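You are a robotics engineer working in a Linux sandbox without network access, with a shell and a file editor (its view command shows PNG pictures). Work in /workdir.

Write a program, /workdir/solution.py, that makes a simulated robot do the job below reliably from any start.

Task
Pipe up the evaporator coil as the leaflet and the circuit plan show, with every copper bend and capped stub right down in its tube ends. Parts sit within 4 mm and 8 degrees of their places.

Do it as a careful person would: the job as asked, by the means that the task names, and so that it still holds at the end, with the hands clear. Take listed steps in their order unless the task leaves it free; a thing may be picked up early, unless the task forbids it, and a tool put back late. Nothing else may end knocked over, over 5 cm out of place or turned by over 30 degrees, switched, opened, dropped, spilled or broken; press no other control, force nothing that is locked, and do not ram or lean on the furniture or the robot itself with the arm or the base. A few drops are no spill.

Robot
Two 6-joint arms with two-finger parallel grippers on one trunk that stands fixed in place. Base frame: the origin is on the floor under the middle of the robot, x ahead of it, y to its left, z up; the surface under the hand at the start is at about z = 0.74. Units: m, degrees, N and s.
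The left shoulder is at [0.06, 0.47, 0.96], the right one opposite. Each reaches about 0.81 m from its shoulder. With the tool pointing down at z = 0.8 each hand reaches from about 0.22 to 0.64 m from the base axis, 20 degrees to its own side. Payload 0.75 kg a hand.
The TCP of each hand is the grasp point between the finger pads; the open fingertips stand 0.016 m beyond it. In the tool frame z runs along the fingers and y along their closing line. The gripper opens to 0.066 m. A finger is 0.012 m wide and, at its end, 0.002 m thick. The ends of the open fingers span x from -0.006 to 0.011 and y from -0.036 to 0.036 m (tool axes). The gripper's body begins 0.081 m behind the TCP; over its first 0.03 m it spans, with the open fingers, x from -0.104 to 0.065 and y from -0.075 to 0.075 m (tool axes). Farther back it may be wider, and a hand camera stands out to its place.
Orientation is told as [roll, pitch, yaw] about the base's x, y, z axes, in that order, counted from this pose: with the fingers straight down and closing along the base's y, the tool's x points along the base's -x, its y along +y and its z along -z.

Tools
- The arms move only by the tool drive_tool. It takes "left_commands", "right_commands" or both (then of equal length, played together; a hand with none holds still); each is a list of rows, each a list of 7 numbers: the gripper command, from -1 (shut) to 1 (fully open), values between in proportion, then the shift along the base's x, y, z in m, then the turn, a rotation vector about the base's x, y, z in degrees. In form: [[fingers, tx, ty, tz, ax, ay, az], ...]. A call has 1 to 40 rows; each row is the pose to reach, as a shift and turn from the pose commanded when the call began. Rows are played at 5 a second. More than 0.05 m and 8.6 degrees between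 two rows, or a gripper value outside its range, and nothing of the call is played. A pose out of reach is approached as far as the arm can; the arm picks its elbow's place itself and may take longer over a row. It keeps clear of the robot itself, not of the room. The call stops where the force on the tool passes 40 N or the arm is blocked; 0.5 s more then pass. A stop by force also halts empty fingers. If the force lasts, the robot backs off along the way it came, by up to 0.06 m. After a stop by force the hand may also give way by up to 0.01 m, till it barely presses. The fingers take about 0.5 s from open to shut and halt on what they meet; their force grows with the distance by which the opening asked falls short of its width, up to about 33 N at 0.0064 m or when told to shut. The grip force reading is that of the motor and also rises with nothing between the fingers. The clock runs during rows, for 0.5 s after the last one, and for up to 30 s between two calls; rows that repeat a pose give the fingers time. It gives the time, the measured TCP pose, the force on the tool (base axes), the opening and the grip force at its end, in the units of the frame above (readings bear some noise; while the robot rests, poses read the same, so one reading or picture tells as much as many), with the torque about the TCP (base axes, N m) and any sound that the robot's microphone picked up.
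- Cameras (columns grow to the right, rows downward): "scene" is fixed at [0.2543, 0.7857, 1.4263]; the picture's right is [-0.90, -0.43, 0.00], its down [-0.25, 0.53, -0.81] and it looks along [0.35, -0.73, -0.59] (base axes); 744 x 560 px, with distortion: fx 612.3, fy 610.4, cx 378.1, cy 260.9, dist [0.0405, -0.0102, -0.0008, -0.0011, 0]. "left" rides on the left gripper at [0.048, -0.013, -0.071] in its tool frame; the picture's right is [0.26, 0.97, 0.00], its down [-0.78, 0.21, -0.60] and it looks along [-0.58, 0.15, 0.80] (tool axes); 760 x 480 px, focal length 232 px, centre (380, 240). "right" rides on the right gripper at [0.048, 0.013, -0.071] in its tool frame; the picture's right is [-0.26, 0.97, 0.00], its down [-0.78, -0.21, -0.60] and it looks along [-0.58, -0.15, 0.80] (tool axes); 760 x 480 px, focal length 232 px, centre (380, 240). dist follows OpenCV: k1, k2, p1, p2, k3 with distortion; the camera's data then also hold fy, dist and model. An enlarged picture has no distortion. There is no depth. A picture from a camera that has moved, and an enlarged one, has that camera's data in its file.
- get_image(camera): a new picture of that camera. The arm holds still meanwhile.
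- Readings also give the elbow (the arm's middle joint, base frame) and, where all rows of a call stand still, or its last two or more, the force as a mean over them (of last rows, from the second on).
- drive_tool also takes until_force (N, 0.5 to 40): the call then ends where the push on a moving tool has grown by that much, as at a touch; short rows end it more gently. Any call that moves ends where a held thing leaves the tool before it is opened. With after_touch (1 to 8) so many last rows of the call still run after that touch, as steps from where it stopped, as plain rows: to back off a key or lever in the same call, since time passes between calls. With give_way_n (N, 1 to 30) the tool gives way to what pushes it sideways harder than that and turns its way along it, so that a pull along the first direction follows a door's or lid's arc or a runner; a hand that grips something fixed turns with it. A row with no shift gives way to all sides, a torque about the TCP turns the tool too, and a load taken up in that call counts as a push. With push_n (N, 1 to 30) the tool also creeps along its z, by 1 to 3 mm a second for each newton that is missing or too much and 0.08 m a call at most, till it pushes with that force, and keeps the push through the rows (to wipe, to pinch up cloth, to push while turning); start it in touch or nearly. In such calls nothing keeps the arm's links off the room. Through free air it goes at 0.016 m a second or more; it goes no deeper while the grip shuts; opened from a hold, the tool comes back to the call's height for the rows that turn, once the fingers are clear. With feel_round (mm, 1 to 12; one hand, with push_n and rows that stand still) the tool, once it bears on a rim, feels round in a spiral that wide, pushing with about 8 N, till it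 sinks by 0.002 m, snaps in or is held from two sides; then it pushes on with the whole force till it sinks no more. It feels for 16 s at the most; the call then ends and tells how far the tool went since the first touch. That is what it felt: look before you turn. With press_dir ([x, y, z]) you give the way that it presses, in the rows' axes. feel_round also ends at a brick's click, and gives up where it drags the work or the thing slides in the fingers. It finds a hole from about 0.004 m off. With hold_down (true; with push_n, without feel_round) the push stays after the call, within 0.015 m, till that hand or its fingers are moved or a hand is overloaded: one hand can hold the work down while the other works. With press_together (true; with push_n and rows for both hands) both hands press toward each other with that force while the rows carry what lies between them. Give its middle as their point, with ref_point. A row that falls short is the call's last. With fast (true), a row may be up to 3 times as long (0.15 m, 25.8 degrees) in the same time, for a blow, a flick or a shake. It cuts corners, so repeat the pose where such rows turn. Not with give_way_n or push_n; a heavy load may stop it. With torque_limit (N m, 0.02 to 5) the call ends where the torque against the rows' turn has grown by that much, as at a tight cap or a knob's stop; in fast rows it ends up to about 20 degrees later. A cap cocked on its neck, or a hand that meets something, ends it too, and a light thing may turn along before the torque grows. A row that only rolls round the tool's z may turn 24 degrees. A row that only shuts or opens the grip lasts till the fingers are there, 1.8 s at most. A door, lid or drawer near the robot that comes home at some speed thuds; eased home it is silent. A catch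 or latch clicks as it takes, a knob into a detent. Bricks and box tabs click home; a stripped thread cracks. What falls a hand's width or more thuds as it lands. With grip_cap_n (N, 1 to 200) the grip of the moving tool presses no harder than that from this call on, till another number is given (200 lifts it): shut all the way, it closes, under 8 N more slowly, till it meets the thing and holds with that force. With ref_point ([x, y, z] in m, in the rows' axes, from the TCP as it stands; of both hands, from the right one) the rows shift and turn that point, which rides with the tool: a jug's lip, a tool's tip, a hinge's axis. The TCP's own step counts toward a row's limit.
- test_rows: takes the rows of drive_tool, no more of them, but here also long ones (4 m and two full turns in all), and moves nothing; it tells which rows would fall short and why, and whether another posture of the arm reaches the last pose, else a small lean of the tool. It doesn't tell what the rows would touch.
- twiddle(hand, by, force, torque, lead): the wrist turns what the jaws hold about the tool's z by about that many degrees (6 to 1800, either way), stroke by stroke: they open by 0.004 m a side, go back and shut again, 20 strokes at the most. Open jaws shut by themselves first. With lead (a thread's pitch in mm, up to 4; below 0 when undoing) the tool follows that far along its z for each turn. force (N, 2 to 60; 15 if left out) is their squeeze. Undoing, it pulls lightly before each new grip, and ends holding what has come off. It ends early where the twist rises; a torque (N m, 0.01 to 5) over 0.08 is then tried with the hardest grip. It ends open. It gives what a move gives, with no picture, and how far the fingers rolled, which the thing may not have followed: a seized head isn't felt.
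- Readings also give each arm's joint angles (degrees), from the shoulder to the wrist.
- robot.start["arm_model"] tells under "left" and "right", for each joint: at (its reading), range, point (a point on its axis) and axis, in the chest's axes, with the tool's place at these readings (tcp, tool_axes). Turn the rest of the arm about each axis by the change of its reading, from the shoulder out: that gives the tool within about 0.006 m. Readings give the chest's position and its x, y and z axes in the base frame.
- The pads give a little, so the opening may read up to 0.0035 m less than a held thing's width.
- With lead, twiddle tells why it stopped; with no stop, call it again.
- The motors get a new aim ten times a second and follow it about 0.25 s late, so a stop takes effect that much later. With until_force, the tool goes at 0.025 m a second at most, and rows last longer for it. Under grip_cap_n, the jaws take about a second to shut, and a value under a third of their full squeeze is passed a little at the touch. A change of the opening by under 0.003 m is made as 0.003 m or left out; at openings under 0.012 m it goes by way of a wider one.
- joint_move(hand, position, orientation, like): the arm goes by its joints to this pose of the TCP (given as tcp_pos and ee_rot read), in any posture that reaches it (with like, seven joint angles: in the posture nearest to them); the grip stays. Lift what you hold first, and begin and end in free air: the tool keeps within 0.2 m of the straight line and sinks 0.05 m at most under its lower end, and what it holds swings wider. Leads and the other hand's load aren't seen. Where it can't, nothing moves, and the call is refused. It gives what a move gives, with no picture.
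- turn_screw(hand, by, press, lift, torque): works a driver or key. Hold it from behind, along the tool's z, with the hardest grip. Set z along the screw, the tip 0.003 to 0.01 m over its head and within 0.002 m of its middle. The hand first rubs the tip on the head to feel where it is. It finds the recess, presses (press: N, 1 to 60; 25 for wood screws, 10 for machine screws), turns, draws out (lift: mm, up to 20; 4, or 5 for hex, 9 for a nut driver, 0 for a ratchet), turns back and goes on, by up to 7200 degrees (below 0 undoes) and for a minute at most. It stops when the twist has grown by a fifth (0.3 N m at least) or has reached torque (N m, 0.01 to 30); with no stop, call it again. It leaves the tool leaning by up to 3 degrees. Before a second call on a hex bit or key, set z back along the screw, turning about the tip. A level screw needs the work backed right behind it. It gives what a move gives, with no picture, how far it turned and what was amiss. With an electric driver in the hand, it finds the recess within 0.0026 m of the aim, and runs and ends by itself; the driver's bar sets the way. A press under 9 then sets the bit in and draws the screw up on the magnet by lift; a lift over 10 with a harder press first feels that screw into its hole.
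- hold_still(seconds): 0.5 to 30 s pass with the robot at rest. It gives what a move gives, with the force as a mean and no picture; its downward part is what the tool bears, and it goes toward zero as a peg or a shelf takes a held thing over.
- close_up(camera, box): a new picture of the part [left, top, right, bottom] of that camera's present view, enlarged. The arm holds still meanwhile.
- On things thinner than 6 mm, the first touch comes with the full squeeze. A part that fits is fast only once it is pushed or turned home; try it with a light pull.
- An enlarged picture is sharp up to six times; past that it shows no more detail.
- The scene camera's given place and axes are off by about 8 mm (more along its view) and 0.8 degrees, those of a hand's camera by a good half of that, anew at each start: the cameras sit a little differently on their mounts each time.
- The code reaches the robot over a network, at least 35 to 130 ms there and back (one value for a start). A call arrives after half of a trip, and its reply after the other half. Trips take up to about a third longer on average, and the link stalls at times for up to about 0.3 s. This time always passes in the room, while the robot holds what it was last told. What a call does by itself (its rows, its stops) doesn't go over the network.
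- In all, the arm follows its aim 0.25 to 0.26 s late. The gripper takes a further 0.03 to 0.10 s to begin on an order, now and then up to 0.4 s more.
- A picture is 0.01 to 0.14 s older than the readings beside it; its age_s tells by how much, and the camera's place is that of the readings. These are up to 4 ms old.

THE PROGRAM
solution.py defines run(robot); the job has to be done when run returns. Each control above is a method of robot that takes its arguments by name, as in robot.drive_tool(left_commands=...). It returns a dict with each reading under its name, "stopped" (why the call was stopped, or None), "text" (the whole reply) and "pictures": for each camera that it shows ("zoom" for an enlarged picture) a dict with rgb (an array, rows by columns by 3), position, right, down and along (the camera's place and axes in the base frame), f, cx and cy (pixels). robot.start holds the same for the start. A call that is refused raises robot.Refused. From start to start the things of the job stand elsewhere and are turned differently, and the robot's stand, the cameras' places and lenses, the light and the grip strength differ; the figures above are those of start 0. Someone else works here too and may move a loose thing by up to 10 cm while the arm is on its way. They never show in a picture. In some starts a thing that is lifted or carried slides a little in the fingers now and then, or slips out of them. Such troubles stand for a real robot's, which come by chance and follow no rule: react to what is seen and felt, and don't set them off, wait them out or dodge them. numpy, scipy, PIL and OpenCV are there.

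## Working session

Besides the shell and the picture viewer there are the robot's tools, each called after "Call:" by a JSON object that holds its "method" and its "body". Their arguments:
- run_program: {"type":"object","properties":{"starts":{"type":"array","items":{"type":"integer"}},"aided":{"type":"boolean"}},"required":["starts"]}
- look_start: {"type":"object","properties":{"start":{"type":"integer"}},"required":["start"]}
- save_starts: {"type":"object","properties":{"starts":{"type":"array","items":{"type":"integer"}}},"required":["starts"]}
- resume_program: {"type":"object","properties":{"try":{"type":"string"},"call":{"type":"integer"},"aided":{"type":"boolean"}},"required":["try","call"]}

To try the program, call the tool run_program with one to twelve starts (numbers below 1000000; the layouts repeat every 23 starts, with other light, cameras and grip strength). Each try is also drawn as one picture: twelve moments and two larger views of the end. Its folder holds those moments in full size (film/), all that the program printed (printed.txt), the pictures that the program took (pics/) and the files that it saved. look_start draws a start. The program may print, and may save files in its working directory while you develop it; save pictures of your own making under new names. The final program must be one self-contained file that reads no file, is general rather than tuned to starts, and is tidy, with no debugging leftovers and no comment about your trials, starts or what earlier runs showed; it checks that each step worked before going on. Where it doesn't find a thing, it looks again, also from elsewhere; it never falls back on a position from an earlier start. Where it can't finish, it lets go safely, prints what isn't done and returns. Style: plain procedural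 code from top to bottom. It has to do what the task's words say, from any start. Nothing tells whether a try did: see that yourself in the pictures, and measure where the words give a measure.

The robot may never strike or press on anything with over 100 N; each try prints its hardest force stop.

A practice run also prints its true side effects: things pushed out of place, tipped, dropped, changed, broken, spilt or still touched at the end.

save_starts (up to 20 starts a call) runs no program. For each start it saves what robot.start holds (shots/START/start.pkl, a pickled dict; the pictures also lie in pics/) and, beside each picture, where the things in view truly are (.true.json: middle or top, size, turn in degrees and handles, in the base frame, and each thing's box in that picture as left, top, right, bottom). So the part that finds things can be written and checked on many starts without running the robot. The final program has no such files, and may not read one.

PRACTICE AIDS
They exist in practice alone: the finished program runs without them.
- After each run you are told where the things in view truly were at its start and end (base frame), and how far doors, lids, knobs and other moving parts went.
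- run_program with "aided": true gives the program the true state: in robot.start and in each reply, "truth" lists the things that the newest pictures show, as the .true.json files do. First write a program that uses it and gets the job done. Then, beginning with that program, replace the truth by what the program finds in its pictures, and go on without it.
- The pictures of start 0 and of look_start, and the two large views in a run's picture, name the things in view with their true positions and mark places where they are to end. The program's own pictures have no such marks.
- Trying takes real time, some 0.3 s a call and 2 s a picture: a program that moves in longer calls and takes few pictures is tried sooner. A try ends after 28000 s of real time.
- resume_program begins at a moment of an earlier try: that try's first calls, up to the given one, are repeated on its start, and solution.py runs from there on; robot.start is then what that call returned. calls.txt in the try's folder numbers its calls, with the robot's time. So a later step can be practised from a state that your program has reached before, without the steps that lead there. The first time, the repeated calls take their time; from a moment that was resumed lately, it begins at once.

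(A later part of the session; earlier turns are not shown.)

```bash
cd /workdir && cat src/50_plan.py src/60_look.py
```

```text
# ---------------------------------------------------------------- keeping clear

PARKED = np.radians([0, -30, 115, 0, 70, 0])
TABLE_BOX = ([-2, -2, 0], [2, 2, TABLE])
PLATFORM_BOX = ([-1, -1, 0], [0.175, 1, 0.838])
# Cross-sections of a finger in mm: z, then x from and to, then y from and to beyond the opening.
FINGER = [(14, 0, 9, 0, 3), (10, -3, 10, 0.5, 4.5), (4, -6, 11, 1, 7), (-4, -9, 13, 2, 10), (-13, -13, 14, 3, 14),
          (-25, -18, 16, 4, 20), (-40, -24, 22, 5, 26), (-54, -30, 28, 6, 28), (-70, -21, 20, 7, 28)]


def hand_balls(hand, opening):
    """Balls (x, y, z, radius) in the tool's frame that fill the hand and its camera."""
    balls = [(x, side * (500 * opening + (y0 + y1) / 2), z, (y1 - y0) / 2)
             for side in (1, -1) for z, x0, x1, y0, y1 in FINGER
             for x in np.linspace(x0 + (y1 - y0) / 2, x1 - (y1 - y0) / 2, 3)]
    balls += [(x, y, z, 10) for x in (-12, 8) for z in (-86, -97) for y in np.linspace(-67, 67, 9)]
    balls += [(x, y * SIDE[hand], z, r) for x, y, z, r in ((52, -14, -81, 14), (36, -10, -84, 7), (24, -6, -86, 7))]
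    balls += [(x, 0, z, r) for x, z, r in ((22, -100, 14), (-30, -97, 14), (-88, -116, 32), (-55, -125, 14),
                                           (-10, -122, 32), (0, -160, 40), (0, -200, 40))]
    return np.array(balls) / 1000


def arm_balls(hand, T, opening=None, load=None):
    """Centres and radii of balls that fill the arm, and a part at the poses load, for tool poses T."""
    balls = hand_balls(hand, max(arms[hand]["opening"], arms[hand]["asked"]) if opening is None else opening)
    _, elbow, wrist, _ = forward(hand, backward(hand, inv(base(hand)) @ T))
    links = [wrist + share * (elbow - wrist) for share in np.linspace(0.15, 1, 7)]
    links += [elbow + share * (shoulder(hand) - elbow) for share in np.linspace(0.2, 1, 5)]
    centres = [apply(T, balls[:, :3]), apply(base(hand), np.stack(links, -2))]
    radii = [balls[:, 3], np.full(len(links), 0.04)]
    if load is not None:
        centres.append(apply(T @ load["grip"], beads(load["kind"])))
        radii.append(np.full(len(beads(load["kind"])), TUBE))
    return np.concatenate(centres, -2), np.concatenate(radii)


def trees(centres, radii):
    sizes = np.array([0.004, TUBE, 0.011, 0.015, 0.033, 0.041])
    group = np.searchsorted(sizes, radii)
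    return [(cKDTree(centres[group == k]), sizes[k]) for k in set(group)]


def obstacles(hand, without=(), other_arm=True):
    """What the hand has to keep clear of: sets of equal balls, and boxes."""
    rims = GRID.reshape(-1, 1, 3) + [[x, y, -0.006] for x, y in ((0.003, 0), (-0.003, 0), (0, 0.003), (0, -0.003))]
    points = [apply(coil["T"], rims.reshape(-1, 3))]
    points += [apply(part["T"], beads(part["kind"])) for part in parts
               if part["T"] is not None and not among(part, without) and part is not arms[hand]["holds"]]
    balls = [(cKDTree(np.vstack(points)), TUBE)]
    if other_arm:
        balls += trees(*arm_balls(OTHER[hand], tool(OTHER[hand])))
    boxes = [(coil["T"], COIL_BOX), (coil["T"], STAND_BOX), (np.eye(4), TABLE_BOX)]
    return balls, boxes + [(block["T"], BLOCK_BOX) for block in blocks]


def distance(points, around):
    balls, boxes = around
    return np.min([tree.query(points, distance_upper_bound=0.1)[0] - radius for tree, radius in balls]
                  + [inside_box(points, T, box) for T, box in boxes], 0)


def clearance(hand, T, around, opening=None, load=None):
    centres, radii = arm_balls(hand, T, opening, load)
    platform = inside_box(centres, base(hand), PLATFORM_BOX)
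    return (np.minimum(distance(centres, around), platform) - radii).min(-1)


def strain(hand, T):
    """0 where the arm takes a pose with ease, more near its limits and infinite beyond them."""
    q = joints(hand, T)
    room = np.minimum(q - LOWEST, HIGHEST - q)
    return np.where(room.min(-1) > 0, (ramp(room, np.radians(20), 0) ** 2).sum(-1), np.inf)


def through(waypoints):
    """Joint readings along straight legs between waypoints, easing in and out."""
    weights = np.array([0.8, 0.7, 0.6, 0.45, 0.45, 0.35])
    marks = np.r_[0, np.cumsum(norm(np.diff(waypoints, axis=0) * weights))]
    time = np.linspace(0, 1, int(marks[-1] / 0.04) + 4)[1:]
    done = marks[-1] * (time - 0.12 * np.sin(2 * np.pi * time) * min(1, 0.4 / max(marks[-1], 1e-6)))
    return np.array([np.interp(done, marks, joint) for joint in np.transpose(waypoints)]).T


def route(hand, goal):
    """A path of joint readings from here to the goal that keeps clear, or None."""
    around, load = obstacles(hand), arms[hand]["holds"]
    ends = np.array([tool(hand), goal])
    at_ends = clearance(hand, ends, around, load=load)

    def is_clear(waypoints):
        path = through(waypoints)
        T = tool(hand, np.r_[path, (path + np.r_[waypoints[:1], path[:-1]]) / 2])
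        from_ends = norm(T[:, None, :3, 3] - ends[:, :3, 3])
        needed = np.minimum(0.025, (np.minimum(0.6 * at_ends, at_ends) - 0.001 + 0.15 * from_ends).min(1))
        return (clearance(hand, T, around, load=load) > needed).all()

    first, last = arms[hand]["q"], joints(hand, goal)
    if is_clear([first, last]):
        return through([first, last])
    back = unit((shoulder(hand) - ends[:, :3, 3]) * [1, 1, 0])
    for attempt in range(80):
        rise, retreat = rng.uniform(0, 0.06 + 0.002 * attempt, (2, 2, 1))
        vias = shift(rise * UP + retreat * back + rng.normal(0, 0.0006 * attempt, (2, 3))) @ ends
        vias[:, 2, 3] = np.maximum(vias[:, 2, 3], rng.uniform(0.85, 1.03))
        waypoints = [first, *joints(hand, vias).clip(LOWEST, HIGHEST), last]
        if is_clear(waypoints):
            return through(waypoints)
    return None


def travel(robot, hand, goals):
    """Takes the tool to the first of the goals to which a clear way is found; returns that one."""
    arms[hand]["fix"] = np.eye(4)
    for goal in goals:
        path = route(hand, goal)
        if path is not None:
            follow(robot, hand, path)
            return goal
    raise Setback(f"no clear way for the {hand} arm")


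def park(robot, hand):
    if norm(arms[hand]["q"] - PARKED) > 0.1:
        arms[hand]["fix"] = np.eye(4)
        travel(robot, hand, [tool(hand, PARKED)])


# ---------------------------------------------------------------- grasps

PAD = np.array([0.003, 0, 0.002])       # where in the tool's frame the tube's middle is held
GAP = 0.012                             # how much wider than a part the fingers open
RISE = 0.038                            # how far a part is lifted straight up
grasp_sets = {}


def directions(count):
    z, angle = np.linspace(-1, 1, count), np.arange(count) * np.pi * (3 - 5 ** 0.5)
    return np.c_[np.sqrt(1 - z * z) * np.cos(angle), np.sqrt(1 - z * z) * np.sin(angle), z]


def grasps(kind):
    """Tool poses in a part's frame that hold it, and how poor a hold each is."""
    if kind not in grasp_sets:
        if kind in SPAN:
            shape, chosen = SHAPES[kind][0], [2, 4, 6, 7, 9, 11, 13, 15, 16, 18, 20]
            places, tangents = shape["centres"][chosen], shape["axes"][chosen]
            off_centre = np.abs(np.array(chosen) - 11) / 6
        else:
            places, tangents, off_centre = np.outer([0.048, 0.012], UP), np.array([UP, UP]), np.array([0, 1.0])
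        poses, costs = [], []
        for place, tangent, off in zip(places, tangents, off_centre):
            z = directions(900)
            z = z[np.abs(z @ tangent) < (0.8 if kind in SPAN else 0.998)]
            for side in (1, -1):
                y = side * unit(np.cross(z, tangent))
                axes = np.stack([np.cross(y, z), y, z], -1)
                poses.append(pose(axes, place - axes @ PAD))
                askew = np.arccos(np.abs(y[:, 1])) * (kind in SPAN)
                costs.append(off ** 2 + 2 * askew ** 2 + 0.5 * (z @ tangent) ** 2)
        poses, costs = np.concatenate(poses), np.concatenate(costs)
        balls = hand_balls("left", width(kind) + 0.008)[6:]
        gaps = cKDTree(beads(kind)).query(apply(poses, balls[:, :3]), distance_upper_bound=0.06)[0]
        free = (gaps - TUBE - balls[:, 3]).min(1) > 0.001
        grasp_sets[kind] = poses[free], costs[free]
    return grasp_sets[kind]


def width(kind):
    return 2 * TUBE if kind in SPAN else 0.021


def pose_costs(hand, kind, poses, around):
    """How hard it is to come to tool poses that hold a part, and to lift it; infinite where it can't be."""
    costs = np.full(len(poses), np.inf)
    effort = np.max([strain(hand, T) for T in (poses, raised(poses, RISE), backed(poses, 0.04))], 0)
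    some = np.isfinite(effort) & (poses[:, 2, 2] < 0.1)
    if some.any():
        room = clearance(hand, poses[some], around, width(kind) + GAP)
        tilt = np.arccos(np.clip(-poses[some, 2, 2], -1, 1))
        costs[some] = np.where(room > 0.001, effort[some] + 0.5 * tilt ** 2 + 3 * ramp(room, 0.008, 0) ** 2, np.inf)
    return costs


def vantages(hand, point, near, far, count=1000):
    """Tool poses within reach and in the clear from which the hand's camera has the point in view."""
    sight = unit(rng.normal(size=(count, 3)) * [1, 1, 0.5] - UP + 0.5 * unit(point - shoulder(hand)))
    y = unit(np.cross(sight, UP) + rng.normal(0, 0.35, (count, 3)))
    y = unit(y - sight * (y * sight).sum(1, keepdims=True))
    axes = np.stack([np.cross(-y, sight), -y, sight], -1) @ about(1, np.radians(12))
    T = pose(axes, point - sight * rng.uniform(near, far, (count, 1)) - axes @ mount(hand)[:3, 3])
    T = T[(strain(hand, T) < 0.5) & (sight[:, 2] < -0.5) & (np.abs(joints(hand, T)[:, 3::2]) < [1.0, 1.3]).all(1)]
    return T[clearance(hand, T, obstacles(hand), WIDE) > 0.04] if len(T) else T


# ---------------------------------------------------------------- finding things

READING_SIGMA = spread(0.0004, 0.12)


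def camera_pose(camera):
    return tool(camera) @ mount(camera) if camera in arms else cameras[camera]["T"]


def arm_depths(view, shape, hands):
    """A picture of how far from the camera each pixel meets one of these arms."""
    angle = np.linspace(0, 2 * np.pi, 12, endpoint=False)
    depths, pieces, finger = np.full(shape, 9, np.float32), [], 3 * len(FINGER)
    for hand in hands:
        centres, radii = arm_balls(hand, tool(hand), arms[hand]["opening"])
        pixels, depth = project(view, centres)
        rims = pixels[:, None] + np.c_[np.cos(angle), np.sin(angle)] * (radii * view["f"] / depth)[:, None, None]
        joined = [slice(first + k, first + k + 6) for first in (0, finger) for k in range(0, finger - 3, 3)]
        for some in joined + [slice(k, k + 1) for k in range(2 * finger, len(radii))]:
            if (depth[some] > 2 * radii[some] + 0.005).all():
                pieces.append((depth[some].mean(), rims[some].reshape(-1, 2).astype(np.int32)))
    for depth, corners in sorted(pieces, key=lambda piece: -piece[0]):
        cv2.fillConvexPoly(depths, cv2.convexHull(corners), depth)
    return depths


def photo(robot, camera, at=None, size=0.2):
    """A view from a camera; with at, an enlarged one that is about size m high there."""
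    whole = cameras[camera]["picture"]
    if at is None:
        reply = robot.get_image(camera=camera)
    else:
        lens = dict(T=camera_pose(camera), f=whole["f"], centre=np.array([whole["cx"], whole["cy"]]))
        pixel, depth = project(lens, at)
        full = np.array(whole["rgb"].shape[1::-1])
        half = full / 2 * np.clip(size * whole["f"] / max(depth, 0.01) / full[1], 1 / 6, 1)
        middle = pixel.clip(half, full - half)
        reply = robot.close_up(camera=camera, box=[int(x) for x in (*(middle - half), *(middle + half))])
    view = view_of(reply["pictures"][camera if at is None else "zoom"], cameras[camera]["gain"], camera_pose(camera))
    view["arms"] = arm_depths(view, view["image"].shape[:2], arms)
    return view


def landmarks():
    return [coil] + [part for part in parts if part.get("ends")]


def align(view, frame, sigma, rough=False):
    return match([view], landmarks(), frame, sigma, rough, move_camera=True)


def align_from_afar(view, sigma):
    """Finds a camera's pose from a rough one, trying the grid's neighbouring fits too."""
    frame, fine = shift(coil["T"][:3, 3]), spread(0.005, 1.5)
    best = align(view, frame, sigma, rough=True)
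    for _ in range(3):
        start = view["T"]
        for row, column in ((1, 0), (-1, 0), (0, 1), (0, -1)):
            trial = dict(view, T=shift(coil["T"][:3, :3] @ [row * PITCH, column * PITCH, 0]) @ start)
            result = align(trial, frame, fine, rough=True)
            if merit(result) > merit(best) + 10:
                best, view["T"] = result, trial["T"]
        if view["T"] is start:
            break
    return align(view, frame, fine)


def trust(hand, view):
    """Takes the pose of a view from the hand's camera as the truth about the hand."""
    arms[hand]["fix"] = view["T"] @ inv(camera_pose(hand)) @ arms[hand]["fix"]


def look(robot, hand, at=None, size=0.18):
    """A view from a hand's camera, whose pose is set right by the coil where that is in sight."""
    arm, view = arms[hand], photo(robot, hand, at, size)
    expected, known = view["T"], len(arm["sightings"])
    frame = shift((coil["T"] if known < 4 else tool(hand))[:3, 3])
    if known == 0:
        result = align_from_afar(view, spread(0.025, 2.5))
    elif known < 4:
        result = align(view, frame, spread(0.007, 1.2), rough=True)
    else:
        result = align(view, frame, spread(0.0015, 0.35))
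        if result["share"] < 0.6 and result["count"] > 60:
            view["T"] = expected
            result = align(view, frame, spread(0.003, 0.7), rough=True)
    if result["count"] < 50 or result["share"] < 0.5:
        return dict(view, T=expected)
    if result["count"] > 150 and all(norm(arm["q"] - q) > 0.2 for q, _, _ in arm["sightings"]):
        lever = np.eye(6)
        lever[:3, 3:] = np.cross(view["T"][:3, 3] - frame[:3, 3], np.eye(3))
        cover = 3 * lever @ result["cover"] @ lever.T + np.diag(READING_SIGMA ** 2)
        arm["sightings"].append((arm["q"], view["T"], inv(np.linalg.cholesky(cover))))
        calibrate(hand)
    trust(hand, view)
    carry_along()
    return dict(view, doubt=0.0004)


def from_above(view, colour, height):
    """How much each spot of a level plane is like the colour, on a 2.5 mm grid, and the spots."""
    x, y = np.meshgrid(np.arange(0.1, 0.95, 0.0025), np.arange(-0.8, 0.8, 0.0025), indexing="ij")
    spots = np.stack([x, y, np.full_like(x, height)], -1)
    return sample(view["like"][colour], project(view, spots)[0]), spots


def best_place(plan, spots, draw_pattern, yaws):
    """The level pose at which a pattern, drawn for each yaw, correlates best with a plan view."""
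    best = (-np.inf, None)
    for yaw in yaws:
        score = cv2.filter2D(plan, -1, draw_pattern(level(np.zeros(3), yaw)), borderType=cv2.BORDER_CONSTANT)
        if score.max() > best[0]:
            best = score.max(), level(spots.reshape(-1, 3)[score.argmax()], yaw)
    return best


def stamp(T, points, weights):
    pattern = np.zeros((201, 201), np.float32)
    np.add.at(pattern, tuple(np.round(apply(T, points)[:, :2] / 0.0025).astype(int).T + 100), weights)
    return pattern


def spot_coil(view):
    """Sets the coil where its grid of tube ends shows; returns how much of its outline then fits."""
    plan, spots = from_above(view, "copper", MOUTH - 0.006)
    plan = cv2.GaussianBlur(plan, (0, 0), 1.8) - cv2.GaussianBlur(plan, (0, 0), 7)
    plan[(spots[..., 0] > 0.8) | (np.abs(spots[..., 1]) > 0.5)] = 0
    T = best_place(plan, spots, lambda T: stamp(T, GRID.reshape(-1, 3), 1), np.radians(np.arange(-30, 30)))[1]
    coil["T"], given = shift(0.006 * UP) @ T, view["T"]
    result = align_from_afar(view, spread(0.008, 1))
    moved = given @ inv(view["T"]) @ coil["T"]
    placed = level(np.r_[moved[:2, 3], MOUTH], np.arctan2(moved[1, 0], moved[0, 0]))
    coil["T"], view["T"] = placed, placed @ inv(coil["T"]) @ view["T"]
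    return result["share"] * min(1, result["count"] / 600)


def find_coil(robot):
    """Finds the coil with the scene camera, swinging the arms aside if they hide it."""
    tries = []
    for swing in (None, -55, 45, 0):
        for hand, side in SIDE.items() if swing is not None else []:
            follow(robot, hand, through([arms[hand]["q"], PARKED + np.radians([swing * side, 0, 0, 0, 0, 0])]))
        view = photo(robot, "scene")
        tries.append((spot_coil(view), coil["T"], view["T"]))
        if tries[-1][0] > 0.9:
            break
    share, coil["T"], cameras["scene"]["T"] = max(tries, key=lambda one: one[0])
    return share > 0.4


def on_table(points):
    """Whether points lie over the part of the table that is in front of the leaflet."""
    local = apply(inv(coil["T"]), points)
    return (local[..., 0] < 0.21) & (np.abs(local[..., 1]) < 0.72) & (points[..., 0] > 0.12)


def with_bends(block):
    return [block] + [part for part in parts if part.get("block") is block]


def fit_block(views, block, sigma, rough=False):
    return match(views, with_bends(block), block["T"], sigma, rough)


def spot_block(views, side):
    """The rough pose of a block on that side of the coil (1 for left), or None."""
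    plan = 0
    for view in views:
        wood, spots = from_above(view, "wood", TABLE + 0.02)
        plan = np.maximum(plan, wood)
    plan *= on_table(spots) & (side * apply(inv(coil["T"]), spots)[..., 1] > 0) & (
        inside_box(spots, coil["T"], COIL_BOX) > 0)
    x, y = np.meshgrid(np.arange(-0.066, 0.067, 0.002), np.arange(-0.16, 0.161, 0.002))
    points = np.c_[x.ravel(), y.ravel(), 0 * x.ravel()]
    within = (np.abs(points) < BLOCK_BOX[1]).all(1)
    score, T = best_place(plan, spots, lambda T: stamp(T, points, (2 * within - 1) / within.sum()),
                          np.radians(np.arange(0, 180, 3)))
    return shift(-0.02 * UP) @ T if score > 0.3 else None


def fill_block(views, block):
    """Finds out which bend, if any, stands in each pair of the block's holes."""
    def standing(kinds):
        parts[:] = [part for part in parts if part.get("block") is not block]
        parts.extend(dict(kind=kind, T=block["T"] @ slot, block=block, sunk_to=TABLE + 0.021)
                     for kind, slot in zip(kinds, BLOCK_SLOTS) if kind)
        total = 0
        for view in views if any(kinds) else []:
            found, in_sight = edges(view, with_bends(block)[1:], 0.002)
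            total += 2 * (np.abs(found["offset"]) < found["reach"]).sum() - in_sight
        return total

    kinds = ["short"] * len(BLOCK_SLOTS)
    for _ in range(2):
        for k in range(len(kinds)):
            kinds[k] = max((None, "short", "long"), key=lambda kind: standing(kinds[:k] + [kind] + kinds[k + 1:]))
        standing(kinds)
        fit_block(views, block, spread([0.004, 0.004, 0.001], [0.2, 0.2, 1.5]))


def ray_to(view, pixels, height):
    rays = np.c_[(pixels - view["centre"]) / view["f"], np.ones(len(pixels))] @ view["T"][:3, :3].T
    return view["T"][:3, 3] + rays * ((height - view["T"][2, 3]) / np.minimum(rays[:, 2], -1e-3))[:, None]


def spot_stubs(views):
    """Adds the stubs that stand on the table and weren't known."""
    for view in views:
        for kind in ("red", "blue"):
            _, _, stats, middles = cv2.connectedComponentsWithStats((view["like"][kind] > 0.5).astype(np.uint8))
            for place in ray_to(view, middles[1:][stats[1:, cv2.CC_STAT_AREA] > 25], TABLE + 0.05):
                known = [part["T"][:2, 3] for part in parts if part["kind"] == kind and part["T"] is not None]
                if on_table(place) and all(norm(place[:2] - other) > 0.025 for other in known):
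                    part = dict(kind=kind, T=shift(place - 0.05 * UP))
                    result = match(views, [part], shift(place), spread([0.005, 0.005, 0.001], 0.3), rough=True)
                    if result["count"] > 20 and result["share"] > 0.4:
                        parts.append(part)


def new_vantage(robot, hand, point, near, far, used):
    """Moves the hand to see the point, in a posture unlike the used ones; tells whether it can."""
    T = vantages(hand, point, near, far)
    if len(T):
        q = joints(hand, T)
        novelty = np.min([norm(q - other) for other in used], 0) if used else T[:, 2, 3] * 5 - norm(q[:, 3:6:2])
        travel(robot, hand, T[np.argsort(-novelty)[:8]])
        used.append(arms[hand]["q"])
    return len(T) > 0


def survey(robot):
    """Finds the coil, calibrates both arms on it and finds the blocks and parts."""
    find_coil(robot)
    for hand in SIDE:
        park(robot, hand)
    for hand, side in SIDE.items():
        views, used = [], []
        while len(arms[hand]["sightings"]) < 6 and len(used) < 12:
            near, far = (0.2, 0.3) if arms[hand]["sightings"] else (0.3, 0.38)
            if not new_vantage(robot, hand, apply(coil["T"], [0, 0.07 * side, 0]), near, far, used):
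                break
            look(robot, hand)
        for spot in ([0, 0.35 * side, -0.1], [-0.2, 0.25 * side, -0.1]):
            if new_vantage(robot, hand, apply(coil["T"], spot), 0.33, 0.42, []):
                views.append(look(robot, hand))
        T = spot_block(views, side)
        if T is not None:
            blocks.append(dict(kind="block", T=T))
            fit_block(views, blocks[-1], spread([0.008, 0.008, 0.001], [0.2, 0.2, 3]), rough=True)
            fill_block(views, blocks[-1])
        spot_stubs(views)
        park(robot, hand)
```

```bash
cd /workdir && cat src/70_pick.py dev/e2.py dev/debug.py dev/build.py dev/ed.py dev/lg.sh
```

```text
# ---------------------------------------------------------------- picking

RISE = 0.035


def backed(T, by):
    return T @ shift([0, 0, -by])


def alike(kind, T):
    """The poses in which a part looks as it does at T."""
    count = 2 if kind in SPAN else 12
    return T @ level(np.zeros(3), np.arange(count) * 2 * np.pi / count)


def seat_costs(hand, kind, ends):
    around = obstacles(hand, other_arm=False)
    return np.min([grasp_costs(hand, kind, T, around, RISE) for T in alike(kind, seat(kind, ends))], 0)


def refit(view, part, rough=False):
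    if part.get("block"):
        return fit_block([view], part["block"], spread(0.004, [0.6, 0.6, 1]), rough)
    return match([view], [part], part["T"][:3, 3], spread([0.004, 0.004, 0.002], 0.5), rough)


def pick(robot, hand, part, grasp):
    arm, kind = arms[hand], part["kind"]
    arm["asked"] = width(kind) + 0.016
    if not travel(robot, hand, backed(part["T"] @ grasp, 0.06)):
        return False
    refit(look(robot, hand), part, rough=True)
    move(robot, hand, backed(part["T"] @ grasp, 0.025))
    refit(look(robot, hand, learn=False), part)
    move(robot, hand, part["T"] @ grasp)
    settle(robot, hand, part["T"] @ grasp)
    view = look(robot, hand, learn=False)
    refit(view, part)
    settle(robot, hand, part["T"] @ grasp)
    snap("pick", [view])
    set_fingers(robot, hand, SHUT)
    log("shut", arm["opening"], _st["last"][hand + "_grip_force"])
    part.update(grip=inv(tool(hand)) @ part["T"], block=None, sunk_to=0)
    arm["holds"] = part
    move(robot, hand, shift(0.03 * UP) @ tool(hand), 0.003)
    carry_along()
    return True


def rel(T): return difference(inv(coil['T'])@T,np.eye(4))*MM
def observer(robot,hand,point,holder):
    T=vantages(hand,point,0.2,0.45,3000)
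    eye=(T@mount(hand))[:,:3,3]
    own=unit((point-camera_pose(holder)[:3,3])*[1,1,0]);s=unit(point-eye)
    balls=trees(*arm_balls(holder,tool(holder)))
    rays=point+np.linspace(.12,1,20)[:,None,None]*(eye-point)
    free=np.min([t.query(rays)[0]-r for t,r in balls],0).min(0)
    score=-np.abs(unit(s*[1,1,0])@own)+2*s[:,2]-2*norm(eye-point)+ramp(free,0,.02)*3
    for k in np.argsort(-score)[:5]:
        if travel(robot,hand,T[k]): return True
def scene_view(robot,point):
    v=photo(robot,'scene',point,.16)
    match([v],landmarks(),point,spread(.003,.3),move_camera=True);return v
def measure(robot,hand,S,tag):
    part=arms[hand]['holds'];p=S[:3,3]+.03*UP
    own=look(robot,hand,p,.12,learn=False);sc=scene_view(robot,p);ob=look(robot,OTHER[hand],p,.14,learn=False)
    T0=part['T'];log('prior',difference(T0,S)*MM)
    vs=[own,sc,ob];match(vs,[part],T0[:3,3],spread(.002,3));match(vs,[part],T0[:3,3],spread(.002,3));log(tag,'all',difference(part['T'],S)*MM);show_truth(S[:3,3])
    part['grip']=inv(tool(hand))@part['T']
    snap(tag,[own,sc,ob]);return
def run(robot):
    set_up(robot)
    survey(robot)
    _st['all']=False
    for kind,ends,hand in (('short',PLAN[0][1],'left'),('short',PLAN[1][1],'right'),('red',PLAN[13][1],'left'),('blue',PLAN[11][1],'right')):
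        part=min((p for p in parts if p['kind']==kind and not p.get('seated') and p['T'][1,3]*SIDE[hand]>0),key=lambda p:norm(p['T'][:3,3]-[.45,.35*SIDE[hand],.75]))
        cost=grasps(kind)[1]+grasp_costs(hand,kind,part['T'],obstacles(hand,[part],False),RISE)+seat_costs(hand,kind,ends)
        g=grasps(kind)[0][cost.argmin()];log('PICK',kind,hand,cost.min(),np.isfinite(cost).sum(),g[:3,3]*1e3,g[:3,2],g[:3,1])
        if not np.isfinite(cost.min()): continue
        pick(robot,hand,part,g)
        v=look(robot,hand,part['T'][:3,3]+.03*UP,.12,learn=False);snap('lifted',[v],[part])
        Ss=alike(kind,seat(kind,ends));Ts=Ss@inv(part['grip'])
        c=strain(hand,Ts)+strain(hand,shift(RISE*UP)@Ts)+ramp(clearance(hand,Ts,obstacles(hand,other_arm=False)),.008,0)*3
        S=Ss[c.argmin()];at=lambda h:shift(h*UP)@S@inv(part['grip'])
        travel(robot,hand,at(.035));look(robot,hand)
        observer(robot,OTHER[hand],S[:3,3]+.02*UP,hand);look(robot,OTHER[hand])
        measure(robot,hand,S,'hover')
        move(robot,hand,at(.026),.004);move(robot,hand,at(.019),.004);carry_along()
        measure(robot,hand,S,'low')
        for h in(.015,.011): move(robot,hand,at(h),.002,touching=h<.014)
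        for F in(0,5,10,15,20,24,28):
            if press(robot,hand,at(0),F): break
        carry_along();measure(robot,hand,S,'down')
        press(robot,hand,tool(hand),0)
        set_fingers(robot,hand,width(kind)+.014)
        measure(robot,hand,S,'open')
        arms[hand]['holds']=None;part['seated']=True;part['sunk_to']=MOUTH+.001
        move(robot,hand,backed(tool(hand),.04))
        set_fingers(robot,hand,SHUT)
        top=part['T'][:3,3]+UP*(.0573 if kind in SPAN else .062);R=tool(hand)[:3,:3];tips=np.array([[x,y,.016] for x in(0,.009) for y in(-.002,.002)])@R.T
        w=np.exp(-tips[:,2]/.001);tip=w@tips/w.sum();G=pose(R,top-tip)
        move(robot,hand,shift(.012*UP)@G);move(robot,hand,shift(.004*UP)@G,.003);settle(robot,hand,shift(.004*UP)@G,.001)
        for F in(5,15,24,30):
            if press(robot,hand,G,F): break
        snap('tip',[look(robot,OTHER[hand],top,.14,learn=False)]);show_truth(S[:3,3])
        move(robot,hand,shift(.03*UP)@G)
        park(robot,hand);park(robot,OTHER[hand])
        photo(robot,'scene');show_truth(S[:3,3])
# ---- development only
import pickle as _pickle, time as _time
np.set_printoptions(precision=2,suppress=True,linewidth=200)
_t0=_time.time();_st=dict(n=0,calls=0,truth=None,time=0)
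_logf=open('log.txt','w')
def log(*a):
    print('[%d c%d t%.0f r%.0f]'%(_st['n'],_st['calls'],_st['time'],_time.time()-_t0),*a,file=_logf,flush=True)
MM=np.r_[[1e3]*3,[57.3]*3]
def overlay(view,group=None,k=1.5):
    im=cv2.resize(view['image'].clip(0,255).astype(np.uint8),None,fx=k,fy=k,interpolation=cv2.INTER_CUBIC)
    group=group or things()
    for u in contour(view,group)['pixels']: cv2.circle(im,tuple(np.round((u+.5)*k-.5).astype(int)),1,(255,0,255),-1)
    f,_=edges(view,group,0.001)
    for u in f['pixels'][np.abs(f['offset'])<1.3]: cv2.circle(im,tuple(np.round((u+.5)*k-.5).astype(int)),1,(0,255,0),-1)
    return im
def state(): return dict(coil=coil,blocks=blocks,parts=parts,arms=arms,gains={c:(v['gain'],v['T']) for c,v in cameras.items()})
def snap(name,views,group=None,**extra):
    ims=[overlay(v,group) for v in views];H=max(i.shape[0] for i in ims)
    cv2.imwrite('v%04d_%s.jpg'%(_st['calls'],name),np.hstack([np.pad(i,((0,H-i.shape[0]),(0,0),(0,0))) for i in ims])[...,::-1])
    _pickle.dump(dict(state(),views=[{k:x for k,x in v.items() if k not in('image','like')} for v in views],group=group,**extra),open('s%04d_%s.pkl'%(_st['calls'],name),'wb'))
class _Robot:
    def __init__(s,r): s.r=r;s.start=r.start;s.Refused=r.Refused
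    def __getattr__(s,name):
        def call(**kw):
            r=getattr(s.r,name)(**kw);_st['calls']+=1;_st['time']=r.get('time',_st['time']);_st['last']=r if 'left_opening' in r else _st.get('last')
            if r.get('truth'): _st['truth']=r['truth']
            if r.get('stopped') or name not in('drive_tool','get_image','close_up'): log(name,'STOP' if r.get('stopped') else '',r['text'][:400].replace('\n',' | '))
            elif name=='drive_tool' and any(w in r['text'] for w in('sound','short','thud','click')): log('TEXT',r['text'][:900].replace('\n',' | '))
            return r
        return call
_photo=photo
def photo(robot,camera,at=None,size=0.2):
    v=_photo(robot,camera,at,size);v['file']='%03d_%s'%(_st['calls'],camera if at is None else 'zoom');v['camera']=camera;return v
_match=match
def match(views,group,pivot,sigma,rough=False,move_camera=False):
    item=views[0] if move_camera else group[0];T=item['T']
    r=_match(views,group,pivot,sigma,rough,move_camera)
    M=item['T']@inv(T);d=np.r_[apply(M,pivot)-pivot,difference(M,np.eye(4))[3:]]
    log('  match',views[0].get('camera') if move_camera else group[0]['kind'],len(views),'rough' if rough else '',r['count'],'%.2f'%r['share'],d*MM,'sd',np.sqrt(np.diag(inv(r['information'])))*MM)
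    return r
_travel=travel
def travel(robot,hand,goal):
    t=_time.process_time();ok=_travel(robot,hand,goal)
    log('travel',hand,ok,goal[:3,3]*1e3,'q',np.degrees(arms[hand]['q']).round(),'err',difference(tool(hand),goal)*MM,'cpu %.1f'%(_time.process_time()-t));return ok
_move=move
def move(robot,hand,goal,*a,**kw):
    d=difference(goal,tool(hand));s=_move(robot,hand,goal,*a,**kw)
    log('  move',hand,d*MM,'err',difference(tool(hand),goal)*MM,'F',_st['last'][hand+'_wrist_force'],'open',arms[hand]['opening'],s or '');return s
def show_truth(near=None):
    for t in _st['truth'] or []:
        if ('bend' in t['name'] or 'stub' in t['name']) and t['centre'][2]>.8 and (near is None or norm(np.array(t['centre'][:2])-near[:2])<.035): log('   truth',t['name'],t['centre'],t['yaw'],t['tilt'],t['foot_top_z'])
_look=look
def look(robot,hand,*a,**kw):
    v=_look(robot,hand,*a,**kw);log('look',hand,v['sure'],len(arms[hand]['sightings']),'fix',difference(tool(hand),inv(arms[hand]['fix'])@tool(hand))*MM)
    if _st.get('all',True): snap('look',[v])
    return v
_follow=follow;_play=play;_moves=[]
def play(robot,hand,commands,**kw):
    a=arms[hand];d=dict(hand=hand,q0=a['q'],c0=backward(hand,a['command']),c=backward(hand,commands),trim=a['trim'],way=a['way'],held=a['holds'] is not None,kind=_st.pop('mode','play'))
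    s=_play(robot,hand,commands,**kw);_moves.append(dict(d,q1=a['q'],F=_st['last'][hand+'_wrist_force'],stop=s,call=_st['calls']));return s
def follow(robot,hand,path,touching=False,**kw):
    _st['mode']='touch' if touching else 'free';s=_follow(robot,hand,path,touching,**kw);_moves[-1]['goal']=path[-1];return s
_press=press
def press(robot,hand,goal,force):
    s=_press(robot,hand,goal,force);log('  press',hand,force,'err',difference(tool(hand),goal)*MM,'F',_st['last'][hand+'_wrist_force'],'open',arms[hand]['opening'],s or '');return s
_run=run
def run(robot):
    try: _run(_Robot(robot));log('end')
    except Exception:
        import traceback;log(traceback.format_exc());print('CRASH',traceback.format_exc()[-300:])
    _pickle.dump(_moves,open('moves.pkl','wb'))
import sys,glob
src=''.join(open(f).read() for f in sorted(glob.glob('/workdir/src/[0-9]*.py')))
mode=sys.argv[1] if len(sys.argv)>1 else 'dev'
open('/workdir/dev/core.py','w').write(src+('\ndef run(robot): pass\n' if 'def run(' not in src else ''))
for f in sys.argv[2:]: src+='\n'+open(f).read()
if mode=='dev': src+='\n'+open('/workdir/dev/debug.py').read()
open('/workdir/solution.py','w').write(src.rstrip()+'\n')
def sub(f,a,b):
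    f='/workdir/'+f;s=open(f).read();assert s.count(a)==1,(f,a,s.count(a));open(f,'w').write(s.replace(a,b))
def between(f,a,b,new):
    """replaces from the start of a up to (not including) b; b=None: to the end"""
    f='/workdir/'+f;s=open(f).read();assert s.count(a)==1,(f,a,s.count(a));i=s.index(a);j=len(s) if b is None else s.index(b,i+1);open(f,'w').write(s[:i]+new+s[j:])
#!/bin/bash
# lg.sh run pattern [width]
for d in /workdir/runs/$1*; do echo "== $(basename $d)"; grep -E "$2" $d/log.txt | sed -E 's/^\[[0-9]+ //; s/ t[0-9]+ r[0-9]+\]//; s/ +/ /g; s/\[ /[/g; s/ \]/]/g' | cut -c1-${3:-150}; done
```

```bash
cd /workdir && cat dev/mock.py dev/off.py dev/mont.py; ls runs/011_start0 shots shots/0 shots/0/* start0/pics
```

```text
"""usage: mock.py layout [seed]  - runs solution.py against a kinematic stand-in"""
import sys,os,pickle,json,runpy,time,importlib.util
import numpy as np,cv2
from scipy.spatial.transform import Rotation
spec=importlib.util.spec_from_file_location('W','/workdir/dev/core.py');W=importlib.util.module_from_spec(spec);spec.loader.exec_module(W)
st=int(sys.argv[1]);seed=int(sys.argv[2]) if len(sys.argv)>2 else 0;rng=np.random.default_rng(seed*100+st)
S=pickle.load(open(f'/workdir/shots/{st}/start.pkl','rb'))
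COILS={0:(.565,-.028,-.4),1:(.595,-.075,-.5),2:(.572,.06,-2.5),3:(.522,-.042,-5),4:(.552,.054,-2.5),5:(.554,.106,7.5),6:(.612,-.058,1),7:(.595,-.061,2.5),8:(.581,-.101,-4.5),9:(.554,-.088,-8),10:(.551,-.135,-7),11:(.547,-.054,-10.5)}
c=COILS[st];W.coil['T']=W.level([c[0],c[1],W.MOUTH],np.radians(c[2]))
tr={}
for cam in('scene','left','right'):
    for t in json.load(open(f'/workdir/shots/{st}/pics/000_{cam}.true.json'))['things']: tr[tuple(t['centre'])]=t
for side in(1,-1):
    b=sorted([t for t in tr.values() if ('return bend' in t['name'] or 'crossover' in t['name']) and t['centre'][1]*side>0],key=lambda t:-t['centre'][0])[0]
    B=dict(kind='block',T=W.level([*b['centre'][:2],.74],np.radians(b['yaw']))@W.shift([0,-.125,0]));W.blocks.append(B)
    for k,kind in enumerate(['short']*5 if side>0 else ['short']*3+['long']*2): W.parts.append(dict(kind=kind,T=B['T']@W.BLOCK_SLOTS[k+1]))
    kind='red' if side>0 else 'blue';L=[t['centre'][:2] for t in tr.values() if kind in t['name'] and 'stub' in t['name']]
    for p in (L+[[.3,.3*side],[.25,.4*side]])[:2]: W.parts.append(dict(kind=kind,T=W.shift([*p,.74])))
if seed:
    M=W.motion(np.r_[rng.uniform(-.025,.025,2),0,0,0,rng.uniform(-.06,.06)],np.array([.55,0,0]))
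    for t in W.things(): t['T']=M@t['T']
class Refused(Exception): pass
COL=dict(copper=(170,85,40),red=(200,35,30),blue=(40,80,190),wood=(215,165,100),yellow=(235,190,45))
class Robot:
    Refused=Refused
    def __init__(s):
        s.start=S;W.set_up(s);s.t=0;s.minclear=1;s.pics=0
        for h,a in W.arms.items(): a['errors']=rng.normal(size=24)*W.ERROR_SIGMA*.6*(np.arange(24)>=6)
        s.scene=W.motion(rng.normal(size=6)*W.spread(.005,.4),W.cameras['scene']['T'][:3,3])@W.cameras['scene']['T']
    def reply(s,**k):
        r=dict(time=s.t,stopped=None,text='',pictures={},**k)
        for h,a in W.arms.items():
            T=W.motion(rng.normal(size=6)*W.spread(.00015,.05),W.forward(h,a['q'])[0][:3,3])@W.forward(h,a['q'])[0]
            r.update({h+'_tcp_pos':T[:3,3].round(4),h+'_ee_rot':Rotation.from_matrix(T[:3,:3]@W.TOOL_DOWN).as_euler('xyz',degrees=True),h+'_opening':a['opening'],h+'_wrist_force':[0,0,0],h+'_grip_force':30.})
        return r
    def drive_tool(s,left_commands=None,right_commands=None,**kw):
        lost=None
        for h,rows in(('left',left_commands),('right',right_commands)):
            if rows is None: continue
            rows=np.array(rows);a=W.arms[h];C=a['command'];d=np.diff(np.r_[np.zeros((1,7)),rows],axis=0);o=W.arms[W.OTHER[h]]
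            if len(rows)>40 or W.norm(d[:,1:4]).max()>.05 or W.norm(d[:,4:]).max()>8.6 or np.abs(rows[:,0]).max()>1: raise Refused(str(d))
            for row in rows:
                a['command']=W.motion(np.r_[row[1:4],np.radians(row[4:])],C[:3,3])@C;qc=W.backward(h,a['command'])
                a['q']=np.clip(a['q'],qc+W.lag(h,qc,1),qc+W.lag(h,qc,-1));s.t+=.2
                want=.033*(row[0]+1);T=W.tool(h)
                if a['holds'] is not None and want>W.width(a['holds']['kind']):
                    p=a['holds'];a['holds']=None
                    if o['holds'] is p: p['grip']=W.inv(W.tool(W.OTHER[h]))@p['T']
                    else:
                        F=W.apply(W.inv(W.coil['T'])@p['T'],W.feet(p['kind']));G=W.GRID.reshape(-1,3);near=G[W.norm(F[:,None]-G).argmin(1)]
                        print('released',p['kind'],((F-near)*1e3).round(1).tolist())
                        if W.norm((F-near)[:,:2]).max()<.002: p['T']=W.seat(p['kind'],[divmod(k,8) for k in W.norm(F[:,None]-G).argmin(1)])
                if a['holds'] is None and want<.005:
                    for p in W.parts:
                        X=W.apply(W.inv(T)@p['T'],W.beads(p['kind']))
                        if W.norm(X-W.PAD).min()<.0095: a['holds']=p;p['grip']=W.inv(T)@p['T'];p['grips']=dict(p.get('grips',{}),**{h:p['grip']})
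                a['opening']=want if a['holds'] is None else W.width(a['holds']['kind'])-.002
                p=a['holds']
                if p is not None and o['holds'] is not p:
                    p['T']=T@p['grip']
                    if DROP and p['T'][2,3]>.9 and rng.random()<DROP:
                        a['holds']=None;a['opening']=0;lost='the held thing left the tool';x=rng.uniform([.27,-.3],[.42,.3])
                        p['T']=W.level([*x,.74+W.TUBE],rng.uniform(0,7))@W.pose(W.about(0,np.pi/2-(0 if p['kind'] in W.SPAN else .115)),np.zeros(3));print('DROP',p['kind'],x)
                a['asked']=a['opening']
                cl=W.clearance(h,T,W.obstacles(h,[p for p in W.parts if W.norm(W.apply(p['T'],W.beads(p['kind']))-T[:3,3]).min()<.02]),a['opening'])
                if cl<-.001: print('COLLISION',h,round(cl,4),T[:3,3].round(3),'t',round(s.t))
                if lost: break
        s.t+=.6;return dict(s.reply(),stopped=lost)
    def hold_still(s,seconds): s.t+=seconds;return s.reply()
    def render(s,cam,f,cx,cy):
        T=s.scene if cam=='scene' else W.tool(cam)@W.mount(cam);H,Wd=S['pictures'][cam]['rgb'].shape[:2];k=2;s.pics+=1
        v=dict(T=T,f=f*k,centre=np.array([cx,cy])*k-.5,image=np.zeros((H*k,Wd*k),np.uint8))
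        im=np.empty((H*k,Wd*k,3),np.uint8);im[:]=(125,142,160)
        def draw(ts):
            B=[(t,b) for t in ts for b in W.SHAPES[t['kind']]];lab=W.paint(v,B)
            im[lab>0]=np.array([(0,0,0)]+[COL[b['colour']] for _,b in B],np.uint8)[lab[lab>0]]
        low=[t for t in W.blocks+W.parts if t['T'][2,3]<.83];draw(low)
        g=np.linspace(0,1,9);X=np.stack(np.meshgrid(g,g,[0,1]),-1).reshape(-1,3)*np.subtract(W.COIL_BOX[1],W.COIL_BOX[0])+W.COIL_BOX[0]
        u,z=W.project(v,W.apply(W.coil['T'],X))
        if (z>.02).any(): cv2.fillConvexPoly(im,cv2.convexHull(u[z>.02].astype(np.int32)),(85,97,105))
        draw([t for t in low if not W.behind_coil(T[:3,3],t['T'][None,:3,3]+[0,0,.02])[0] and t['kind']!='block'])
        draw([W.coil]+[t for t in W.parts if t['T'][2,3]>=.83])
        for h in W.SIDE:
            C,r=W.arm_balls(h,W.tool(h),W.arms[h]['opening']);u,z=W.project(v,C)
            for a,b,d in zip(u,r,z):
                if d>.035 and np.abs(a).max()<1e4 and(h!=cam or b<.0105): cv2.circle(im,(int(a[0]),int(a[1])),int(b*f*k/d),(38,36,35),-1)
        im=cv2.resize(im,(Wd,H),interpolation=cv2.INTER_AREA)/W.cameras[cam]['gain']
        return dict(rgb=(im+rng.normal(0,1.5,im.shape)).clip(0,255).astype(np.uint8),f=f,cx=cx,cy=cy)
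    def get_image(s,camera):
        p=S['pictures'][camera];return dict(pictures={camera:s.render(camera,p['f'],p['cx'],p['cy'])})
    def close_up(s,camera,box):
        p=S['pictures'][camera];k=p['rgb'].shape[1]/(box[2]-box[0]);return dict(pictures=dict(zoom=s.render(camera,p['f']*k,(p['cx']-box[0])*k,(p['cy']-box[1])*k)))
DROP=float(os.environ.get('DROP',0))
d=f'/tmp/mock{st}';os.system(f'rm -rf {d};mkdir -p {d}');os.chdir(d);R=Robot();t=time.time()
runpy.run_path('/workdir/solution.py')['run'](R)
ok=sum(any(p['kind']==k and W.norm(p['T'][:3,3]-W.seat(k,e)[:3,3])<.002 for p in W.parts) for k,e in W.PLAN)
print('MOCK',st,seed,'seated',ok,'sim',round(R.t),'pics',R.pics,'real',round(time.time()-t))
"""offline helpers: load(run, name) restores a snapshot's state and views"""
import sys,pickle,glob,json,os
sys.path.insert(0,'/workdir/dev')
import core
from core import *
np.set_printoptions(precision=2,suppress=True,linewidth=200)
MM=np.r_[[1e3]*3,[57.3]*3]
def picture(run,call):
    calls=[int(l.split()[0]) for l in open(f'{run}/calls.txt') if l.split()[-1] in('get_image','close_up')]
    files=[f for f in sorted(glob.glob(f'{run}/pics/*.png'),key=lambda f:int(os.path.basename(f).split('_')[0])) if not os.path.basename(f).startswith('000')]
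    f=files[calls.index(call)];p=json.load(open(f[:-4]+'.json'));p['rgb']=cv2.imread(f)[...,::-1];return p
def load(run,name):
    run=glob.glob(f'/workdir/runs/{run}*')[0];s=pickle.load(open(glob.glob(f'{run}/s{name}*.pkl')[0],'rb'))
    coil.update(s['coil']);blocks[:]=s['blocks'];parts[:]=s['parts'];arms.clear();arms.update(s['arms'])
    for c,(g,T) in s['gains'].items(): cameras[c]=dict(gain=g,T=T)
    views=[]
    for v in s['views']:
        p=picture(run,int(v['file'].split('_')[0]));views.append(dict(v,**view_of(p,cameras[v['camera']]['gain'],v['T'])))
    return views,s
def overlay(view,group=None,k=1.5,reach=.001):
    im=cv2.resize(view['image'].clip(0,255).astype(np.uint8),None,fx=k,fy=k,interpolation=cv2.INTER_CUBIC)
    group=group or things()
    for u in contour(view,group)['pixels']: cv2.circle(im,tuple(np.round((u+.5)*k-.5).astype(int)),1,(255,0,255),-1)
    f,_=edges(view,group,reach)
    for u in f['pixels']+f['normal']*f['offset'][:,None]: cv2.circle(im,tuple(np.round((u+.5)*k-.5).astype(int)),1,(0,255,0),-1)
    return im
def crop(view,group,im,k=1.5,pad=30):
    u=(np.vstack([project(view,apply(t['T'],beads(t['kind'])))[0] for t in group])+.5)*k
    a=np.maximum(u.min(0)-pad*k-20,0).astype(int);b=(u.max(0)+pad*k+20).astype(int);return im[a[1]:b[1],a[0]:b[0]]
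def save(ims,cols=3,f='/tmp/m.jpg'):
    H=max(i.shape[0] for i in ims);W=max(i.shape[1] for i in ims)
    ims=[np.pad(i,((0,H-i.shape[0]),(0,W-i.shape[1]),(0,0))) for i in ims];ims+=[0*ims[0]]*(-len(ims)%cols)
    cv2.imwrite(f,np.vstack([np.hstack(ims[i:i+cols]) for i in range(0,len(ims),cols)])[...,::-1])
import sys
from PIL import Image
def mont(fs,out,cols=2,scale=1.0):
    ims=[Image.open(f).convert('RGB') if isinstance(f,str) else Image.fromarray(f) for f in fs]
    ims=[i.resize((int(i.width*scale),int(i.height*scale)),Image.LANCZOS) if scale!=1 else i for i in ims]
    w=max(i.width for i in ims);h=max(i.height for i in ims)
    m=Image.new('RGB',(w*cols,h*((len(ims)+cols-1)//cols)))
    for k,i in enumerate(ims): m.paste(i,(k%cols*w,k//cols*h))
    m.save(out)
if __name__=='__main__':
    mont(sys.argv[4:],sys.argv[1],int(sys.argv[2]),float(sys.argv[3]))
shots/0/start.pkl

runs/011_start0:
calls.txt
film.png
log.txt
moves.pkl
printed.txt
s0008_look.pkl
s0011_look.pkl
s0014_look.pkl
s0017_look.pkl
s0019_look.pkl
s0022_look.pkl
s0025_look.pkl
s0027_look.pkl
s0031_look.pkl
s0034_look.pkl
s0037_look.pkl
s0040_look.pkl
s0043_look.pkl
s0046_look.pkl
s0048_look.pkl
s0051_look.pkl
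s0059_pick.pkl
s0062_lifted.pkl
s0071_hover.pkl
s0076_low.pkl
s0088_down.pkl
s0093_open.pkl
s0107_tip.pkl
s0120_pick.pkl
s0123_lifted.pkl
s0133_hover.pkl
s0138_low.pkl
s0150_down.pkl
s0155_open.pkl
s0169_tip.pkl
s0181_pick.pkl
s0184_lifted.pkl
s0193_hover.pkl
s0198_low.pkl
s0210_down.pkl
s0215_open.pkl
s0229_tip.pkl
s0251_pick.pkl
s0254_lifted.pkl
s0263_hover.pkl
s0268_low.pkl
s0280_down.pkl
s0285_open.pkl
s0299_tip.pkl
solution.py
v0008_look.jpg
v0011_look.jpg
v0014_look.jpg
v0017_look.jpg
v0019_look.jpg
v0022_look.jpg
v0025_look.jpg
v0027_look.jpg
v0031_look.jpg
v0034_look.jpg
v0037_look.jpg
v0040_look.jpg
v0043_look.jpg
v0046_look.jpg
v0048_look.jpg
v0051_look.jpg
v0059_pick.jpg
v0062_lifted.jpg
v0071_hover.jpg
v0076_low.jpg
v0088_down.jpg
v0093_open.jpg
v0107_tip.jpg
v0120_pick.jpg
v0123_lifted.jpg
v0133_hover.jpg
v0138_low.jpg
v0150_down.jpg
v0155_open.jpg
v0169_tip.jpg
v0181_pick.jpg
v0184_lifted.jpg
v0193_hover.jpg
v0198_low.jpg
v0210_down.jpg
v0215_open.jpg
v0229_tip.jpg
v0251_pick.jpg
v0254_lifted.jpg
v0263_hover.jpg
v0268_low.jpg
v0280_down.jpg
v0285_open.jpg
v0299_tip.jpg

shots:
0
1
10
11
2
3
4
5
6
7
8
9

shots/0:
pics
start.pkl

shots/0/pics:
000_left.json
000_left.png
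000_left.true.json
000_right.json
000_right.png
000_right.true.json
000_scene.json
000_scene.png
000_scene.true.json

start0/pics:
000_left.json
000_left.png
000_right.json
000_right.png
000_scene.json
000_scene.png
```

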